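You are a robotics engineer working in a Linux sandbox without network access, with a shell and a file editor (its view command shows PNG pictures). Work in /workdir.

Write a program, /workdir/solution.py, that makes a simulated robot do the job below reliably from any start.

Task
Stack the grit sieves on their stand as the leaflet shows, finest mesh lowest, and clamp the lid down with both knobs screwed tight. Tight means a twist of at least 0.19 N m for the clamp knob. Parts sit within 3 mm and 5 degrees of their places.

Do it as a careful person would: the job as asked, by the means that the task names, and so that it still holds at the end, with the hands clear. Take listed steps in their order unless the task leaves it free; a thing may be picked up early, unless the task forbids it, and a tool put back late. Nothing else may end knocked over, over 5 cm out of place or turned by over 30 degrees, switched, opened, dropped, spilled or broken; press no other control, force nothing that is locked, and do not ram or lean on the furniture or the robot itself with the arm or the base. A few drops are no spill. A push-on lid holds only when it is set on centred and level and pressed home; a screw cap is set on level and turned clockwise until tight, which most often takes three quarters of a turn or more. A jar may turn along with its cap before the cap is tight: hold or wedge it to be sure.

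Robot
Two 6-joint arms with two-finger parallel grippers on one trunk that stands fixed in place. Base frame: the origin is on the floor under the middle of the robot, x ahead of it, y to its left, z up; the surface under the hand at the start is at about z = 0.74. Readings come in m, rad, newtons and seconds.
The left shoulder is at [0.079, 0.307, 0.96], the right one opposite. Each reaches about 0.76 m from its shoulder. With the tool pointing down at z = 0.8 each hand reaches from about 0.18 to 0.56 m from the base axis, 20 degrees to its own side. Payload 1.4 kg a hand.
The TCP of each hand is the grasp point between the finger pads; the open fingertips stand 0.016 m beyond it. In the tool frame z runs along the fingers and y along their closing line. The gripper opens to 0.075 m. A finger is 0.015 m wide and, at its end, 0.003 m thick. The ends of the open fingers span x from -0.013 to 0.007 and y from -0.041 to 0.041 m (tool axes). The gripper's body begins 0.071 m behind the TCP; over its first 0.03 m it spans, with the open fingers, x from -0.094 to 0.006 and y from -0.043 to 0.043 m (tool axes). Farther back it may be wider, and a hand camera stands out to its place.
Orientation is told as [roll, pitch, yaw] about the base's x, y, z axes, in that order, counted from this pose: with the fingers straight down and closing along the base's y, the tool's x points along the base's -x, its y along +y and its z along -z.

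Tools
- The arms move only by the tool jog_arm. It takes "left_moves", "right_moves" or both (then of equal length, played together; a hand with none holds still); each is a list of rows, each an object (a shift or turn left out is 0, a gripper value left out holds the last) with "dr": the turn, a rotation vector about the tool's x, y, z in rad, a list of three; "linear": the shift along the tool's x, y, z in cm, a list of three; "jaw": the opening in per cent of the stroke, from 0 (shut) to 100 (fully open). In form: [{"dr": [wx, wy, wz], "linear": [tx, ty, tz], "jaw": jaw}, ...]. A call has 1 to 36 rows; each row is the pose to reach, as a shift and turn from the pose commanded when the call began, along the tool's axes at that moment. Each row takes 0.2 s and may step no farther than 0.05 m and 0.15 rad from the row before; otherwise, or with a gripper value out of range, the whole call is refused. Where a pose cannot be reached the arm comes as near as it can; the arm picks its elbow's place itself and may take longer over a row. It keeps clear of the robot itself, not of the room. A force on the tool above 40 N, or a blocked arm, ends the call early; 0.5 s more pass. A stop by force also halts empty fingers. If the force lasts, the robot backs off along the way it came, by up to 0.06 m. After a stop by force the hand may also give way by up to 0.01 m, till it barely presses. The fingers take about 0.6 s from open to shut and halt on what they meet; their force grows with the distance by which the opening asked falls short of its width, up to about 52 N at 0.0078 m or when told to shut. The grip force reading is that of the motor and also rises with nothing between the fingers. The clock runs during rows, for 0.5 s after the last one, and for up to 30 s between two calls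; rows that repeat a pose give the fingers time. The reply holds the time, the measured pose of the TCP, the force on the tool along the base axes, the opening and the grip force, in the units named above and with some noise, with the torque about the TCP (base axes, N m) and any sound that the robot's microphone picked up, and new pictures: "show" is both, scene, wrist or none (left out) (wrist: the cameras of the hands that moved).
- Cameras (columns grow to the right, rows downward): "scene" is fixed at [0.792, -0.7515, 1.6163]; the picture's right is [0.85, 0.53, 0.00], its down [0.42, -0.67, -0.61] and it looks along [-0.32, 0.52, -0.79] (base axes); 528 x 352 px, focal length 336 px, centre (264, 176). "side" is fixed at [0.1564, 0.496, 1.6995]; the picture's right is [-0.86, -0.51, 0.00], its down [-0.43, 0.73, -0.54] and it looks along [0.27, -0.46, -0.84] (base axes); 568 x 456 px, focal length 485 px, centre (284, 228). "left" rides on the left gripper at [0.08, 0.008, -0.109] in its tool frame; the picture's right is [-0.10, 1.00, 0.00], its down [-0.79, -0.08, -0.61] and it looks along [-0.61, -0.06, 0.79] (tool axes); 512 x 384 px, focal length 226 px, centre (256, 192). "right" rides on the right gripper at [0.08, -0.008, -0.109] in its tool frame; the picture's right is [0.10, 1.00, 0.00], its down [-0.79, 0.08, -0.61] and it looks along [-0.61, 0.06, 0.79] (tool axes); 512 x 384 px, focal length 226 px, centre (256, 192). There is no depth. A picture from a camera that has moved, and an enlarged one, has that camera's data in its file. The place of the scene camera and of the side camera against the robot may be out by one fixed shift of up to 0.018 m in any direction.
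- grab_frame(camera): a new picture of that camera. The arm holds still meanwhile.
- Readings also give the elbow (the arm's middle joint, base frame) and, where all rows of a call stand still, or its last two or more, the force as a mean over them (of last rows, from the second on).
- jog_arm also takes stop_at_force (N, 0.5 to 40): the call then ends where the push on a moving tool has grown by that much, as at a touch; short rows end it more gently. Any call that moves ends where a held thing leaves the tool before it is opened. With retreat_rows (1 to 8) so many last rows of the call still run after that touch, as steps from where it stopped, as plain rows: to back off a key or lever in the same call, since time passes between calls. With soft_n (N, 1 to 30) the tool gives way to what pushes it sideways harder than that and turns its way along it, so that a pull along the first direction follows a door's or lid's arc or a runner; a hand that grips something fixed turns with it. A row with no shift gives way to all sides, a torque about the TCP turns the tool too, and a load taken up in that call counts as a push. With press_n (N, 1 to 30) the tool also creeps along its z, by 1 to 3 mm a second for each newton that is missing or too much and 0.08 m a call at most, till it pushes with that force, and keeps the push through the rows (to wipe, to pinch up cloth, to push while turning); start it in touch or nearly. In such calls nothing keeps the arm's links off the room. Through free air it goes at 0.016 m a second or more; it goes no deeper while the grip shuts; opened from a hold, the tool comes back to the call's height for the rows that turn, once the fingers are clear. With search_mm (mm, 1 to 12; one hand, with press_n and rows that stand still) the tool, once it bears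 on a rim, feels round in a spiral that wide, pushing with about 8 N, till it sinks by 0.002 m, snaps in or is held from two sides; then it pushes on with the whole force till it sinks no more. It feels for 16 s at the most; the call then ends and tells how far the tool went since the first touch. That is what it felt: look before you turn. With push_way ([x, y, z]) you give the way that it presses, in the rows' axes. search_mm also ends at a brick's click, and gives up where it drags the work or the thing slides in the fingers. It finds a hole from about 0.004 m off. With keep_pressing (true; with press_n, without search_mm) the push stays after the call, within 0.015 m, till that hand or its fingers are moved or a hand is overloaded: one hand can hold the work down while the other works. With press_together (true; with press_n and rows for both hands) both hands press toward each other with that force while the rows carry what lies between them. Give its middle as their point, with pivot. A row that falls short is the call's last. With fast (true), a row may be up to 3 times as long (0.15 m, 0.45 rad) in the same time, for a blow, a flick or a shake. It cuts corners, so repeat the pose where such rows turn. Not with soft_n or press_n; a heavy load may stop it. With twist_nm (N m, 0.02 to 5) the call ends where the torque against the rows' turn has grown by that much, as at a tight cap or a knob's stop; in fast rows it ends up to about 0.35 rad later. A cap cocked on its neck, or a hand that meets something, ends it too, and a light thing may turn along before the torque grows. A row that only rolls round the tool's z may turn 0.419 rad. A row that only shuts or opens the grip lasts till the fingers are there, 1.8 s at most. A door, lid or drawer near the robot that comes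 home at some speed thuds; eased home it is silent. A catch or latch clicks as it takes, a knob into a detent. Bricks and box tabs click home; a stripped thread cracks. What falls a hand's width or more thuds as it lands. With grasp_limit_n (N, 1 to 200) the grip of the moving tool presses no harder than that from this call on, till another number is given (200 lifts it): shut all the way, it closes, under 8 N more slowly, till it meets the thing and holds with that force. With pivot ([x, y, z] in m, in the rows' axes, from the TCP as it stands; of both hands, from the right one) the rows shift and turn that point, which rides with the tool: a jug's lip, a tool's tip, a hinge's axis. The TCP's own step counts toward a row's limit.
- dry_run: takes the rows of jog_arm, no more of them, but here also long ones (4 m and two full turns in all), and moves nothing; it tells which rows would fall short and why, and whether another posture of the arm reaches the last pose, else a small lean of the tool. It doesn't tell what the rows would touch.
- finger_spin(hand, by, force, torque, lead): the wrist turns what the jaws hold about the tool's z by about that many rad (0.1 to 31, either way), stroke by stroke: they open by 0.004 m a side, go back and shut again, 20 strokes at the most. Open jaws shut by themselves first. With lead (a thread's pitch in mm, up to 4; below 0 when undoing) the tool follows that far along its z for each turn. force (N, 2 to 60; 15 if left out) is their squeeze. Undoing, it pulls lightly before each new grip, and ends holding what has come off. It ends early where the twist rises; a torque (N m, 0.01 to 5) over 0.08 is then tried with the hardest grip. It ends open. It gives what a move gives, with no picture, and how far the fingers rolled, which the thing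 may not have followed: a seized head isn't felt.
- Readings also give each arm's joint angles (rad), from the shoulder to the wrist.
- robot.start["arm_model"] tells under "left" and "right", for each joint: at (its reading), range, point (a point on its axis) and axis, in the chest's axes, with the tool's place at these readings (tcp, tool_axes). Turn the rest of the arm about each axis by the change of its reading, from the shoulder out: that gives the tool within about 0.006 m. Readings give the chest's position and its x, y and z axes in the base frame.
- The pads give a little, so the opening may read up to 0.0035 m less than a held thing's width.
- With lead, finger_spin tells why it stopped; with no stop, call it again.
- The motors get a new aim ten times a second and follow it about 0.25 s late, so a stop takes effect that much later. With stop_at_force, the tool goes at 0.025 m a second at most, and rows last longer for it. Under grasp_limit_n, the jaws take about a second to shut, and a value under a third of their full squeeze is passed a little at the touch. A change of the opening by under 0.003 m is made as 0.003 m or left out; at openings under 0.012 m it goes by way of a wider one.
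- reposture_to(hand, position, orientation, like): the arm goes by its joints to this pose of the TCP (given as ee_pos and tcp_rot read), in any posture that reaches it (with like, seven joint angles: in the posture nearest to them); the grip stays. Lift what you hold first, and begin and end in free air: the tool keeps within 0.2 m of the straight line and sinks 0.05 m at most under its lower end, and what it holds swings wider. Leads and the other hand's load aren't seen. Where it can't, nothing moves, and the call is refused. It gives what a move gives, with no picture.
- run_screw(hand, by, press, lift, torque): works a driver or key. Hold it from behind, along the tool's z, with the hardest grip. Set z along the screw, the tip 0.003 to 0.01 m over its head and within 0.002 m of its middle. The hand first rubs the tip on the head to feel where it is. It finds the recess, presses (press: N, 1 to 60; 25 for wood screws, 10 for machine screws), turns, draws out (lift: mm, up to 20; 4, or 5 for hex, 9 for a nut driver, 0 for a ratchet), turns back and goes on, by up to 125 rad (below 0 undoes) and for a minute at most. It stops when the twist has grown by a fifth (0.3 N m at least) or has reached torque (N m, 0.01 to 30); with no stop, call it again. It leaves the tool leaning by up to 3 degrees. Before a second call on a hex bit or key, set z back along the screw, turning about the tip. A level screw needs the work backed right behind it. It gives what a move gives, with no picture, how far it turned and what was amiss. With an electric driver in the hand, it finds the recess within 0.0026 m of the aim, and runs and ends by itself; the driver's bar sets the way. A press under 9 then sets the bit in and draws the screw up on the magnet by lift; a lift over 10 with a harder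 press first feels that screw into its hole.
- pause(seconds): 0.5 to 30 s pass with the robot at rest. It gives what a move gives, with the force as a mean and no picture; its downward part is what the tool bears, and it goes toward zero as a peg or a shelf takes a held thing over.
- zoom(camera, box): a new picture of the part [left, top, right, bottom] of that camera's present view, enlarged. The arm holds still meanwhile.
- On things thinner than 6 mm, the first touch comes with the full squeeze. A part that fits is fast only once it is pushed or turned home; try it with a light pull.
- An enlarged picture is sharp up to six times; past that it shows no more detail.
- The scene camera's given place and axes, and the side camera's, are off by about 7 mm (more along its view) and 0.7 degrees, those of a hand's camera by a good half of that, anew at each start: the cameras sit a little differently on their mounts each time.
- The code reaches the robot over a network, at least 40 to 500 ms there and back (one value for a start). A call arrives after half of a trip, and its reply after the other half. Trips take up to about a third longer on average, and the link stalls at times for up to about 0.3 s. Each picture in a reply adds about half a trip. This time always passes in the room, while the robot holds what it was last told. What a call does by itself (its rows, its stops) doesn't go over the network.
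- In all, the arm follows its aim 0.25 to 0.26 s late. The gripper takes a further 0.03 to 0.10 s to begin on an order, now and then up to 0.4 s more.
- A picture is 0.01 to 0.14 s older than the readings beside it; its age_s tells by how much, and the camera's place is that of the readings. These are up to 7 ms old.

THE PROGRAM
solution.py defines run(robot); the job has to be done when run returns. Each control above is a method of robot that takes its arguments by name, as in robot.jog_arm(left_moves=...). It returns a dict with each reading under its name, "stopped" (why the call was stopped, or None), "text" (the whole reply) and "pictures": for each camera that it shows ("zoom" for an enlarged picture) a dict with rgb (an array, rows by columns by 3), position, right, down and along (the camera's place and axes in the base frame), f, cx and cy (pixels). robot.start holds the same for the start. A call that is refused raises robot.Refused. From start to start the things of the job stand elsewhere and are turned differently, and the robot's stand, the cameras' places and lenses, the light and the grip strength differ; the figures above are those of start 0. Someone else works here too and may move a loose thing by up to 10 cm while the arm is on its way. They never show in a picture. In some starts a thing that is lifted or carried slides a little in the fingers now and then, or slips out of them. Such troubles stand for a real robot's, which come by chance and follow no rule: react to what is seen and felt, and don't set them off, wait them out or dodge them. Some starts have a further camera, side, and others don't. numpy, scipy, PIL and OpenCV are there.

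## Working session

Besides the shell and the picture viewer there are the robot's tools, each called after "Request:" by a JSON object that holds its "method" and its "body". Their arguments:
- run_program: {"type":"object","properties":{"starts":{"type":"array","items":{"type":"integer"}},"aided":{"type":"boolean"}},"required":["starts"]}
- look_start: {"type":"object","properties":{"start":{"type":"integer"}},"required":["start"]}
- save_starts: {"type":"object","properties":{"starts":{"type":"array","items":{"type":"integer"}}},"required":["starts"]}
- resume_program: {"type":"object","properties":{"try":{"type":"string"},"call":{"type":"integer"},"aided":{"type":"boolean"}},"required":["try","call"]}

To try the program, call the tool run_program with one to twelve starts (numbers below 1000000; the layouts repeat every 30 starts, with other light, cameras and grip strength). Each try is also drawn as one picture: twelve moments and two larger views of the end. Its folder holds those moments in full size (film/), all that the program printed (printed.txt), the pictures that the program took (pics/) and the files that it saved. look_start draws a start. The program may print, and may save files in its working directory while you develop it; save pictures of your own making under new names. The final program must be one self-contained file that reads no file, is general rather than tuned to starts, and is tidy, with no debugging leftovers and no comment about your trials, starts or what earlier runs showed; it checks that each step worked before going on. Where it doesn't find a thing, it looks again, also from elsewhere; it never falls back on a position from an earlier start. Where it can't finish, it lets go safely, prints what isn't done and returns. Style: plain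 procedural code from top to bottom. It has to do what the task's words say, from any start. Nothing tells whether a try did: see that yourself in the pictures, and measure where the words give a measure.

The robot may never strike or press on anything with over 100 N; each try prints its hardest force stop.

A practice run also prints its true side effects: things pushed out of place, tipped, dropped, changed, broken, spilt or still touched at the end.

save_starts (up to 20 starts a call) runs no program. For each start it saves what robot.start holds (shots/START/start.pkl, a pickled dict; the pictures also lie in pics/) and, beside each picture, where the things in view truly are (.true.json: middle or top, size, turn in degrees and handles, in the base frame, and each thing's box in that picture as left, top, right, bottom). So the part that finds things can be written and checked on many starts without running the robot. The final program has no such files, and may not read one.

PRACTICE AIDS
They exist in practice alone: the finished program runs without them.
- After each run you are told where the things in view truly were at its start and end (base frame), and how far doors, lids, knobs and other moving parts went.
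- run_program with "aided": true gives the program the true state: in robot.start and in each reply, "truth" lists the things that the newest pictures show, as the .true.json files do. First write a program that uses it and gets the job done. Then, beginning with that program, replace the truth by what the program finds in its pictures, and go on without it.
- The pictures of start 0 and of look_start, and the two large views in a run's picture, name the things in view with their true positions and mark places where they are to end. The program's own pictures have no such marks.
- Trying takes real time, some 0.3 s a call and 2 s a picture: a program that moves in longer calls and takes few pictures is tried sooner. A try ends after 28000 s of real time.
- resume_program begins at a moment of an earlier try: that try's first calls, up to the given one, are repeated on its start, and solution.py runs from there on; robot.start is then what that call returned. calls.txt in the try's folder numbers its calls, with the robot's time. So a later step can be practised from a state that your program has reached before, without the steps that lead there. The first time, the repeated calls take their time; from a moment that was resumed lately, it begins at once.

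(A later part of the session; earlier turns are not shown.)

```bash
cd /workdir/dev && wc -l src/*.py && cat build.py && cat devlog.py
```

```text
  177 src/10_kin.py
   56 src/20_shapes.py
  204 src/30_vision.py
  220 src/40_find.py
  259 src/50_plan.py
  114 src/60_move.py
  122 src/70_survey.py
  154 src/80_handle.py
   34 src/95_run.py
 1340 total
import glob,sys,base64,zlib
"""python build.py [final | extra.py | STOP=n | RUN:CALL (resume from that checkpoint) ...]"""
text=''.join(open(f).read() for f in sorted(glob.glob('/workdir/dev/src/*.py')))
if sys.argv[1:]==['final']:
    text=''.join(l for l in text.splitlines(True) if not l.rstrip().endswith('#dev')).replace(':STOP]',':]')
else:
    text+='\nSTOP=None\n'
    for a in sys.argv[1:]:
        if '=' in a: text+=a+'\n'
        elif ':' in a:
            run,call=a.split(':');f,=glob.glob(f'/workdir/runs/{run}*/job{int(call):04d}.pkl')
            text+=f'RESUME_AT={int(call)}\nRESUME={base64.b64encode(zlib.compress(open(f,"rb").read())).decode()!r}\n'
        else: text+='\n\n'+open(a).read()
    text+=open('/workdir/dev/devlog.py').read()
compile(text,'solution.py','exec')
open('/workdir/solution.py','w').write(text)
print(text.count('\n'),'lines')


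import pickle, time, traceback, sys
_TR = open('trace.txt', 'w'); _SN = [0]; _T0 = time.time(); _CALLS = [0]; _LAST = {}
def _fmt(x):
    if isinstance(x, (float, np.floating)): return '%.3g' % x if abs(x) < 1 else '%.1f' % x
    if isinstance(x, (np.ndarray, list, tuple)): return '[' + ' '.join(_fmt(v if not isinstance(v, (float, np.floating)) else round(float(v), 3)) for v in x) + ']'
    return str(x)
def trace(*a, level=1):
    print(('%d ' % _CALLS[0]) + '  ' * (level - 1) + ' '.join(_fmt(x) for x in a), file=_TR, flush=True)
def snap(view, thing, T, fit, covers):
    im = view.rgb[:, :, ::-1].astype(np.uint8).copy()
    if fit:
        for a in pixels(view, seen_edges(view, shape_of(thing.name), fit.T, covers)[0]):
            cv2.circle(im, tuple(np.round(a * 16).astype(int)), 8, (0, 255, 0), -1, cv2.LINE_AA, 4)
    name = 'v%04d_%d.jpg' % (_CALLS[0], _SN[0]); _SN[0] += 1
    if SNAPS: cv2.imwrite(name, im)
    sd = fit and 1000 * np.sqrt(np.diag(camera_of(view)[:3, :3] @ np.linalg.inv(fit.info + np.diag([1e4] * 3 + [1e3] * 3))[:3, :3] @ camera_of(view)[:3, :3].T))
    trace('see', thing.name, *(('none',) if not fit else ('sc %.2f sh %.2f' % (fit.score, fit.share), 'd', np.round(1000 * (fit.world - T)[:3, 3], 1), 'tilt %.1f' % np.degrees(tilt_of(fit.world)), 'sd', np.round(sd, 1))), name, level=2)
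SNAPS = True
LOG = []
def _strip(r):
    r = dict(r)
    r['pictures'] = {k: {a: b for a, b in p.items() if a != 'rgb'} for k, p in r.get('pictures', {}).items()}
    return r
class Spy:
    def __init__(s, robot):
        s._r = robot; s.start = robot.start; s.Refused = robot.Refused; LOG.append(('start', {}, _strip(robot.start)))
    def __getattr__(s, name):
        def f(**kw):
            _CALLS[0] += 1
            r = getattr(s._r, name)(**kw); LOG.append((name, kw, _strip(r)))
            if r.get('truth'): _LAST['truth'] = r['truth']
            for line in r.get('text', '').split('\n'):
                if 'sound' in line or 'heard' in line: trace('SOUND', line)
            return r
        return f
_run = run
def run(robot):
    try: _run(Spy(robot))
    except Exception: print(traceback.format_exc()[-1200:]); trace(traceback.format_exc())
    finally: trace('real time', time.time() - _T0, 'cpu', time.process_time()); pickle.dump(LOG, open('log.pkl', 'wb'))
def checkpoint(job):
    robot, job.robot = job.robot, None
    pickle.dump(job, open('job%04d.pkl' % _CALLS[0], 'wb')); job.robot = robot
def restored(job):
    if 'RESUME' not in globals(): return job
    import base64, zlib
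    old = pickle.loads(zlib.decompress(base64.b64decode(RESUME))); old.robot = job.robot; _CALLS[0] = RESUME_AT
    return old
```

```bash
cd /workdir/dev && cat src/10_kin.py src/20_shapes.py src/30_vision.py
```

```text
from types import SimpleNamespace as Record

import cv2
import numpy as np
from scipy import ndimage
from scipy.spatial.transform import Rotation

TABLE = 0.74
UP = np.array([0.0, 0.0, 1.0])


# ---------------------------------------------------------------- poses

def rot(axis, angle):
    """Rotation matrices about a coordinate axis, for one angle or an array of them."""
    R = np.zeros(np.shape(angle) + (3, 3))
    i, j = (axis + 1) % 3, (axis + 2) % 3
    R[..., axis, axis] = 1
    R[..., i, i] = R[..., j, j] = np.cos(angle)
    R[..., j, i] = np.sin(angle)
    R[..., i, j] = -R[..., j, i]
    return R


def expm(v):
    return Rotation.from_rotvec(v).as_matrix()


def logm(R):
    return Rotation.from_matrix(R).as_rotvec()


def pose(R, p):
    T = np.zeros(np.broadcast_shapes(np.shape(R)[:-2], np.shape(p)[:-1]) + (4, 4))
    T[..., :3, :3], T[..., :3, 3], T[..., 3, 3] = R, p, 1
    return T


def inv(T):
    return np.linalg.inv(T)


def carry(T, points):
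    return points @ T[:3, :3].T + T[:3, 3]


def shifted(T, shift):
    return pose(T[..., :3, :3], T[..., :3, 3] + shift)


def nudged(T, step, pivot):
    """T turned by step[3:] about the pivot and shifted by step[:3]."""
    turn = expm(step[3:])
    return pose(turn @ T[:3, :3], pivot + turn @ (T[:3, 3] - pivot) + step[:3])


def upright(x, y, z=TABLE, yaw=0.0):
    return pose(rot(2, yaw), [x, y, z])


def yaw_of(T):
    return np.arctan2(T[1, 0], T[0, 0])


def tilt_of(T):
    return np.arccos(np.clip(T[2, 2], -1, 1))


# ---------------------------------------------------------------- the arms

DOWN = np.diag([-1.0, 1.0, -1.0])
Q_LOW = np.array([-2.0, -1.535, 0.035, -1.535, 0.035, -2.059])
Q_HIGH = np.array([2.0, 2.059, 3.054, 1.535, 3.106, 2.059])
UPPER, FORE, FORE_BEND, WRIST = 0.264, np.hypot(0.06, 0.245), np.arctan2(0.06, 0.245), 0.074
TCP_OFFSET = np.array([0.044, 0.0, 0.1663])
SAG = np.array([0.0058, 0.0045, 0.007])
PLAY, STROKE = 0.0016, 0.075
# An arm's errors: six joint offsets, shift and turn of its mount, shift and turn of its camera.
USUAL_ERROR = -0.014 * np.eye(18)[10]
ERROR_SD = np.array([0.01] * 3 + [0.03] * 3 + [0.004] * 3 + [0.005, 0.006, 0.002] + [0.0005] * 3 + [0.006] * 3)


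def tool_rotation(yaw, pitch):
    """Fingers closing level, leaning by `pitch` from straight down toward the heading `yaw`."""
    return rot(2, yaw) @ rot(1, -np.asarray(pitch)) @ DOWN


def links(side, q):
    """Frames of the upper arm, forearm, wrist and tool on the arm's mount, for one set of joint angles or many."""
    R1 = rot(2, side * q[..., 0])
    R2 = R1 @ rot(1, q[..., 1])
    R3 = R2 @ rot(1, q[..., 2])
    R4 = R3 @ rot(1, q[..., 3])
    R6 = R4 @ rot(0, side * (q[..., 4] - np.pi / 2)) @ rot(2, side * q[..., 5])
    shoulder = 0.02 * R1[..., 0]
    elbow = shoulder + UPPER * R2[..., 2]
    wrist = elbow + R3 @ [-0.06, 0, 0.245]
    return pose(R2, shoulder), pose(R3, elbow), pose(R4, wrist), pose(R6, wrist + WRIST * R4[..., 2] + R6 @ TCP_OFFSET)


def joints(side, T):
    """Elbow-up joint angles for tool poses on the arm's mount."""
    R = T[..., :3, :3]
    hub = T[..., :3, 3] - R @ TCP_OFFSET
    heading = np.arctan2(hub[..., 1], hub[..., 0])
    M = rot(2, -heading) @ R
    swing = -np.arcsin(np.clip(M[..., 1, 2], -1, 1))
    pitch = np.arctan2(M[..., 0, 2], M[..., 2, 2]) % (2 * np.pi)
    roll = np.arctan2(M[..., 1, 0], M[..., 1, 1])
    r = np.hypot(hub[..., 0], hub[..., 1]) - 0.02 - WRIST * np.sin(pitch)
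    z = hub[..., 2] - WRIST * np.cos(pitch)
    bend = np.arccos(np.clip((r * r + z * z - UPPER ** 2 - FORE ** 2) / (2 * UPPER * FORE), -1, 1))
    lift = np.arctan2(r, z) - np.arctan2(FORE * np.sin(bend), UPPER + FORE * np.cos(bend))
    bend = bend + FORE_BEND
    return np.stack([side * heading, lift, bend, pitch - lift - bend, side * swing + np.pi / 2, side * roll], -1)


def joint_room(q):
    """How far joint angles are from the nearest limit or a stretched elbow; below 0 is out of reach."""
    return np.minimum(np.minimum(q - Q_LOW, Q_HIGH - q).min(-1), (q[..., 2] - FORE_BEND - 0.2) / 2)


def mount(side, error=np.zeros(18)):
    return pose(expm(error[9:12]), error[6:9] + [0.06, -0.3 * side, 0.96])


def give(q, error, play):
    """How far the links stand from what their motors read."""
    offset = np.zeros(q.shape) + error[:6]
    offset[..., 0] += play
    offset[..., 1:4] += SAG * np.sin(np.cumsum(q[..., 1:4], -1))
    return offset


def true_links(arm, q):
    return [mount(arm.side, arm.error) @ T for T in links(arm.side, q + give(q, arm.error, arm.play))]


def tool_pose(arm):
    return true_links(arm, arm.q)[3]


def camera_poses(arm, q, play, error):
    tool = mount(arm.side, error) @ links(arm.side, q + give(q, error, play))[3]
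    return tool @ pose(expm(error[15:]), error[12:15]) @ arm.eye


def motor_angles(arm, T):
    """The joint readings that bring the true tool to the poses T."""
    q = joints(arm.side, inv(mount(arm.side, arm.error)) @ T)
    return q - give(q, arm.error, arm.play)


def read_pose(reply, hand):
    return pose(Rotation.from_euler('xyz', reply[hand + '_tcp_rot']).as_matrix() @ DOWN, reply[hand + '_ee_pos'])


def picture_pose(picture):
    return pose(Rotation.from_matrix(np.array([picture['right'], picture['down'], picture['along']]).T).as_matrix(),
                picture['position'])


def new_arm(start, hand, side):
    """`lens` is the hand camera as it is given, `eye` its measured pose on the tool, `hold` the tool's pose on a held part."""
    tool, picture = read_pose(start, hand), start['pictures'][hand]
    lens = Record(T=inv(tool) @ picture_pose(picture), f=picture['f'], centre=np.array([picture['cx'], picture['cy']]),
                  size=2 * np.array([picture['cx'], picture['cy']]))
    return Record(hand=hand, side=side, q=joints(side, inv(mount(side)) @ tool), error=USUAL_ERROR, play=0.0,
                  lens=lens, eye=lens.T, jaw=STROKE, width=STROKE, parked=False, part=None, hold=None)


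def reading_pose(arm, q):
    return mount(arm.side) @ links(arm.side, q)[3]


def note_angles(arm, q):
    arm.play, arm.q = np.clip(arm.play - (q[0] - arm.q[0]), -PLAY, PLAY), q


# ---------------------------------------------------------------- the shapes of things

def turned(*profile, at=0.0):
    """A solid of revolution from its closed (radius, height) profile in mm, outer side going up."""
    return Record(at=np.array([at, 0.0, 0.0]), profile=np.array(profile, float) / 1000)


def polyline(*points):
    return list(zip(np.array(points[:-1]) / 1000, np.array(points[1:]) / 1000))


def circle(radius, z, count=40):
    a = (np.arange(count) + 0.5) * 2 * np.pi / count
    return np.c_[radius * np.cos(a), radius * np.sin(a), np.full(count, z)]


def new_shape(height, radius, solids=(), lines=(), box=None, skin=None, middle=None):
    """`lines` are straight edges, `box` hides what is behind it, and at `skin` the colour is read."""
    return Record(height=height, radius=radius, solids=solids, lines=lines, box=box, skin=skin, round=not lines,
                  middle=UP * (0.8 * height if middle is None else middle))


def slab(x, y, top):
    edges = [line for z in (0, top) for line in polyline((x, y, z), (-x, y, z), (-x, -y, z), (x, -y, z), (x, y, z))]
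    return {'lines': edges, 'box': np.array([[-x, -y, 0], [x, y, top]]) / 1000}


POST, SHOULDER, STUD_TOP, BASE, SPIGOT = 0.078, 0.221, 0.246, 0.016, 0.008
FOOT = (37.5, 0), (38.4, 1.2), (38.4, 8), (42, 8)
SHAPES = {
    'pan': new_shape(0.034, 0.042, [turned((0, 0), (41, 0), (42, 1), (42, 34), (40.2, 34), (39.2, 33), (39.2, 4), (0, 4))],
                     skin=circle(0.0391, 0.022)),
    'frame': new_shape(0.036, 0.042, [turned(*FOOT, (42, 36), (40.2, 36), (39.2, 35), (39.2, 8), (33, 8), (33, 7.5),
                                             (35.5, 7.5), (35.5, 0))], skin=circle(0.0391, 0.024)),
    'collar': new_shape(0.044, 0.042, [turned(*FOOT, (42, 44), (40.2, 44), (39.2, 43), (39.2, 8.2), (35.3, 8.2), (35.3, 0))],
                        skin=circle(0.0391, 0.03)),
    'insert': new_shape(0.024, 0.0385, [turned((38.5, 0), (38.5, 12.5), (35, 12.5), (35, 0)),
                                        turned((0, 2), (7, 2), (7, 23), (6, 24), (0, 24))],
                        skin=np.vstack([circle(0.0368, 0.0125), circle(0.003, 0.024, 10)]), middle=0.014),
    'lid': new_shape(0.03, 0.042, [turned((0, 0), *FOOT, (42, 10.5), (41, 11.5), (13, 11.5), (13, 29), (12, 30), (0, 30))],
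                     skin=circle(0.028, 0.0115), middle=0.015),
    'knob': new_shape(0.015, 0.013, [turned((8, 0), (8, 5), (12.8, 5), (12.8, 15), (4.2, 15), (4.2, 0))],
                      skin=circle(0.0085, 0.015)),
    'bar': new_shape(0.012, 0.095, [turned((4.75, 12), (0, 12), at=x) for x in (-POST, POST)], **slab(95, 12, 12),
                     skin=circle(0.006, 0.012) * [10, 1, 1]),
    'stand': new_shape(STUD_TOP, 0.1, [turned((48, 16), (48, 23), (44.6, 23), (42.6, 21), (42.6, 16))]
                       + [turned((0, 16), (7.5, 16), (7.5, 221), (4, 221), (4, 245), (3, 246), (0, 246), at=x)
                          for x in (-POST, POST)], **slab(100, 60, 16), skin=circle(0.054, BASE), middle=0.05),
    'leaflet': new_shape(0.265, 0.21, middle=0.03,
                         lines=polyline((0, 210, 265), (-96, 210, 0), (-96, -210, 0), (0, -210, 265)))}
OPEN_FINGERS = new_shape(0.016, 0.04, middle=0.0, lines=[
    line for s in (-1, 1) for line in polyline(
        (-28.3, 37.5 * s, -10), (-7.7, 37.5 * s, 16), (4.2, 37.5 * s, 16), (4.8, 40.1 * s, 16), (5.2, 44.7 * s, -11.9),
        (5.1, 55 * s, -36.4))])


# ---------------------------------------------------------------- fitting a shape to a picture

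def blocked(shape, points, eye):
    """Which of the points the shape hides from the eye (all in the shape's frame)."""
    ray = eye - points
    ray /= np.linalg.norm(ray, axis=1)[:, None]
    hit = np.zeros(len(points), bool)
    with np.errstate(all='ignore'):
        for solid in shape.solids:
            p = points - solid.at
            a, b, c = (ray[:, :2] ** 2).sum(1), (p[:, :2] * ray[:, :2]).sum(1), (p[:, :2] ** 2).sum(1)
            for (r0, z0), (r1, z1) in zip(solid.profile, np.roll(solid.profile, -1, 0)):
                if z0 == z1:
                    t = (z0 - p[:, 2]) / ray[:, 2]
                    r = np.sqrt(a * t * t + 2 * b * t + c)
                    hit |= (t > 4e-4) & (r > min(r0, r1)) & (r < max(r0, r1))
                elif r0 or r1:
                    k = (r1 - r0) / (z1 - z0)
                    m, n = r0 + k * (p[:, 2] - z0), k * ray[:, 2]
                    qa, qb, qc = a - n * n, b - m * n, c - m * m
                    root = np.sqrt(qb * qb - qa * qc)
                    for t in ((-qb - root) / qa, (-qb + root) / qa):
                        z = p[:, 2] + t * ray[:, 2]
                        hit |= (t > 4e-4) & (z > min(z0, z1)) & (z < max(z0, z1))
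        if shape.box is not None:
            t = (shape.box[:, None] - points) / ray
            hit |= t.max(0).min(1) > np.maximum(t.min(0).max(1), 0) + 4e-4
    return hit


def outline(shape, eye, spacing):
    """Points and directions of the edges of a shape that are seen from the eye; short edges get extra points."""
    points, ways, lines = [], [], list(shape.lines)
    for solid in shape.solids:
        e = eye - solid.at
        for (r, z), (r1, z1) in zip(solid.profile, np.roll(solid.profile, -1, 0)):
            if r > 0:
                ring = circle(r, z, max(24, int(2 * np.pi * r / spacing)))
                points.append(solid.at + ring)
                ways.append(np.cross(UP, ring) / r)
            if r == r1 and z1 > z and 0 < r < np.hypot(*e[:2]):
                for a in np.arctan2(e[1], e[0]) + np.array([-1, 1]) * np.arccos(r / np.hypot(*e[:2])):
                    foot = solid.at + [r * np.cos(a), r * np.sin(a), z]
                    lines.append((foot, foot + UP * (z1 - z)))
    for a, b in lines:
        length = np.linalg.norm(b - a)
        count = max(2, int(min(length, np.sqrt(0.03 * length)) / spacing))
        points.append(a + np.outer((np.arange(count) + 0.5) / count, b - a))
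        ways.append(np.tile((b - a) / length, (count, 1)))
    points, ways = np.vstack(points), np.vstack(ways)
    seen = ~blocked(shape, points, eye)
    return points[seen], ways[seen]


def pixels(view, points):
    """Picture coordinates of points given in the camera's frame."""
    return points[..., :2] / np.maximum(points[..., 2:], 1e-3) * view.f + view.centre


def sample(image, uv):
    uv = uv.astype(np.float32)
    return cv2.remap(image, uv[..., 0], uv[..., 1], cv2.INTER_LINEAR, borderMode=cv2.BORDER_CONSTANT)


def gradients(rgb):
    """Colour gradients against the local brightness."""
    smooth = cv2.GaussianBlur(rgb, (0, 0), 0.7)
    level = cv2.GaussianBlur(smooth, (0, 0), 8) + 25
    return [cv2.Scharr(smooth, cv2.CV_32F, i, 1 - i) / 32 / level for i in (1, 0)]


def edge_field(gx, gy, grain):
    """Thin edges as vectors of twice their angle, so that dark-to-light equals light-to-dark."""
    xx, yy, xy = (gx * gx).sum(2), (gy * gy).sum(2), (gx * gy).sum(2)
    size, angle = xx + yy, 0.5 * np.arctan2(2 * xy, xx - yy)
    grid = np.dstack(np.meshgrid(np.arange(gx.shape[1]), np.arange(gx.shape[0])))
    step = np.dstack([np.cos(angle), np.sin(angle)])
    crest = (size >= sample(size, grid + step)) & (size >= sample(size, grid - step))
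    return (np.dstack([xx - yy, 2 * xy]) * (crest / (size + (5 * grain) ** 2))[..., None]).astype(np.float32)


def make_view(picture):
    rgb = np.asarray(picture['rgb'], np.float32)
    gx, gy = gradients(rgb)
    grain = float(np.clip(np.sqrt(np.percentile((gx * gx + gy * gy).sum(2), 35)), 0.003, 0.02))
    return Record(rgb=rgb, f=picture['f'], centre=np.array([picture['cx'], picture['cy']]) - 0.5, gx=gx, gy=gy, grain=grain,
                  field=edge_field(gx, gy, grain), blurred={}, free=np.pad(np.ones(np.array(rgb.shape[:2]) - 4, np.float32), 2))


def hide_gripper(view, tool, opening):
    """Mark the gripper's own pixels as not free; `tool` is its pose in the camera's frame."""
    tip = [(x, y, 16) for x in (-8, 5) for y in (0, 2.6)]
    waist = [(x, y, -12) for x in (-30, 5.2) for y in (0, 7.2)]
    root = [(x, y, -58) for x in (-70, 5.2) for y in (0, 27)]
    rail = [(x, y, z) for x in (-94, 8) for y in (-46, 46) for z in (-55, -100)]
    pieces = [(np.array(piece) / 1000 + [0, opening / 2, 0]) * [1, s, 1] for piece in (tip + waist, waist + root) for s in (-1, 1)]
    pad = 0.0015 * np.vstack([np.eye(3), -np.eye(3)])
    for piece in pieces + [np.array(rail) / 1000]:
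        uv = pixels(view, carry(tool, (piece[:, None] + pad).reshape(-1, 3)))
        cv2.fillConvexPoly(view.free, cv2.convexHull(np.round(uv).astype(np.int32)), 0)


def in_sight(view, points, covers):
    """Which points of the camera's frame are in the picture and not behind the gripper or a (shape, pose) of `covers`."""
    keep = (points[:, 2] > 0.03) & (sample(view.free, pixels(view, points)[None])[0] > 0.99)
    for shape, T in covers:
        keep &= ~blocked(shape, carry(inv(T), points), inv(T)[:3, 3])
    return keep


def seen_edges(view, shape, T, covers):
    """Visible edge points of a shape at T in the camera's frame, their picture normals, and their share of all."""
    eye = inv(T)[:3, 3]
    points, ways = outline(shape, eye, 4 * np.linalg.norm(eye - shape.middle) / view.f)
    points, ways = carry(T, points), ways @ T[:3, :3].T
    keep = in_sight(view, points, covers)
    along = pixels(view, points + 1e-4 * ways) - pixels(view, points)
    normals = along[:, ::-1] * [1, -1] / np.maximum(np.linalg.norm(along, axis=1), 1e-9)[:, None]
    return points[keep], normals[keep], keep.mean()


def sweep(view, points, normals, shifts, blur):
    """How well the edge points match the picture for each shift."""
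    pick = np.linspace(0, len(points) - 1, min(len(points), 200)).astype(int)
    points, (nx, ny) = points[pick], normals[pick].T
    if blur not in view.blurred:
        view.blurred[blur] = cv2.GaussianBlur(view.field * view.free[..., None], (0, 0), blur) * (2.5 * blur)
    found = sample(view.blurred[blur], pixels(view, points[None] + shifts[:, None]))
    return np.clip(found[..., 0] * (nx * nx - ny * ny) + found[..., 1] * 2 * nx * ny, -0.3, 0.9).mean(1)


def crests(view, uv, normals, reach):
    """Offsets and strengths of the picture's edges across each model edge."""
    steps = np.arange(-reach, reach + 0.1, 0.5)
    line = uv[:, None] + normals[:, None] * steps[None, :, None]
    along = normals[:, None, ::-1] * [1, -1]
    gx, gy = (sum(sample(g, line + k * along) for k in (-1.5, 0, 1.5)) / 3 for g in (view.gx, view.gy))
    nx, ny = normals[:, 0, None, None], normals[:, 1, None, None]
    across, aslant = np.linalg.norm(gx * nx + gy * ny, axis=2), np.linalg.norm(gx * ny - gy * nx, axis=2)
    a, b, c = across[:, :-2], across[:, 1:-1], across[:, 2:]
    around = (np.roll(across, 5, 1) + np.roll(across, -5, 1))[:, 1:-1] / 2
    power = np.maximum(b - 1.5 * aslant[:, 1:-1] - 0.4 * np.minimum(around, b), 0)
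    strength = ((b > a) & (b >= c)) * power ** 2 / (power ** 2 + (2.5 * view.grain) ** 2)
    offset = steps[1:-1] + 0.25 * np.clip((a - c) / np.minimum(a - 2 * b + c, -1e-9), -2, 2)
    best = np.argsort(-strength, axis=1)[:, :6]
    return np.take_along_axis(offset, best, 1), np.take_along_axis(strength, best, 1)


def refine(view, shape, T, guess, prior, covers):
    """Pull the shape's edges onto the picture's, from T; `prior` weighs the distance from `guess`."""
    for reach, widths, tries in ((9, (1.2, 0.9, 0.7), 60), (4, (0.8, 0.6, 0.5, 0.5), 1)):
        points, normals, share = seen_edges(view, shape, T, covers)
        if len(points) < 15:
            return None
        offset, strength = crests(view, pixels(view, points), normals, reach)
        pivot = carry(T, shape.middle)
        slope = np.c_[normals, -(normals * points[:, :2]).sum(1) / points[:, 2]] * view.f / points[:, 2:]
        J = np.c_[slope, np.cross(points - pivot, slope)]
        bias = np.r_[pivot - carry(guess, shape.middle), logm(T[:3, :3] @ guess[:3, :3].T)]
        spread = np.linalg.cholesky(inv(J.T @ J / len(J) / 1.3 ** 2 + prior))
        steps = np.random.default_rng(1).normal(size=(tries, 6)) @ spread.T
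        steps[0] = 0
        for i, width in enumerate(np.repeat(widths, 3)):
            miss = offset[None] - (steps @ J.T)[..., None]
            vote = strength * np.exp(-0.5 * (miss / width) ** 2)
            score = vote.max(2).mean(1)
            merit = score - 0.004 * (((bias + steps) @ prior) * (bias + steps)).sum(1)
            if i in (3, 6):
                keep = np.argsort(-merit)[:8]
                steps, miss, vote = steps[keep], miss[keep], vote[keep]
            vote *= min(1.0, 60 / len(J)) / width ** 2 / (vote.sum(2, keepdims=True) + 0.15)
            info = (J.T[None] * vote.sum(2)[:, None]) @ J
            pull = (vote * miss).sum(2) @ J - (bias + steps) @ prior
            steps = steps + np.linalg.solve(info + prior, pull[..., None])[..., 0]
        best = np.argmax(merit)
        T = nudged(T, steps[best], pivot)
    return Record(T=T, score=score[best], merit=merit[best], info=info[best], share=share)


def locate(view, shape, guess, across, along, turn, covers=()):
    """The best fit of a shape near its guessed pose in the camera's frame, or None.

    The guess is good to `across` and `along` the line of sight and to the angle `turn`.
    """
    points, normals, _ = seen_edges(view, shape, guess, covers)
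    if len(points) < 15:
        return None
    middle = carry(guess, shape.middle)
    far = np.linalg.norm(middle)
    right = np.cross([0, 1, 0], middle) / np.hypot(middle[0], middle[2])
    axes = np.array([right, np.cross(middle / far, right), middle / far])
    prior = np.eye(6) / turn ** 2
    prior[:3, :3] = axes.T @ np.diag(np.array([across, across, along]) ** -2.0) @ axes
    step = max(2 * far / view.f, across / 6)
    wide, deep = (np.arange(-int(2.5 * sd / s), int(2.5 * sd / s) + 1) * s
                  for sd, s in ((across, step), (along, max(0.8 * step * far / shape.radius, along / 3))))
    grid = np.stack(np.meshgrid(wide, wide, deep, indexing='ij'), -1)
    shifts = grid.reshape(-1, 3) @ axes
    match = sweep(view, points, normals, shifts, round(0.7 * step * view.f / far, 1)).reshape(grid.shape[:3])
    tops = np.flatnonzero((match == ndimage.maximum_filter(match, 3)) & (match >= 0.6 * match.max()))
    fits = [refine(view, shape, shifted(guess, shifts[i]), guess, prior, covers) for i in tops[np.argsort(-match.ravel()[tops])[:3]]]
    return max((fit for fit in fits if fit), key=lambda fit: fit.merit, default=None)
```

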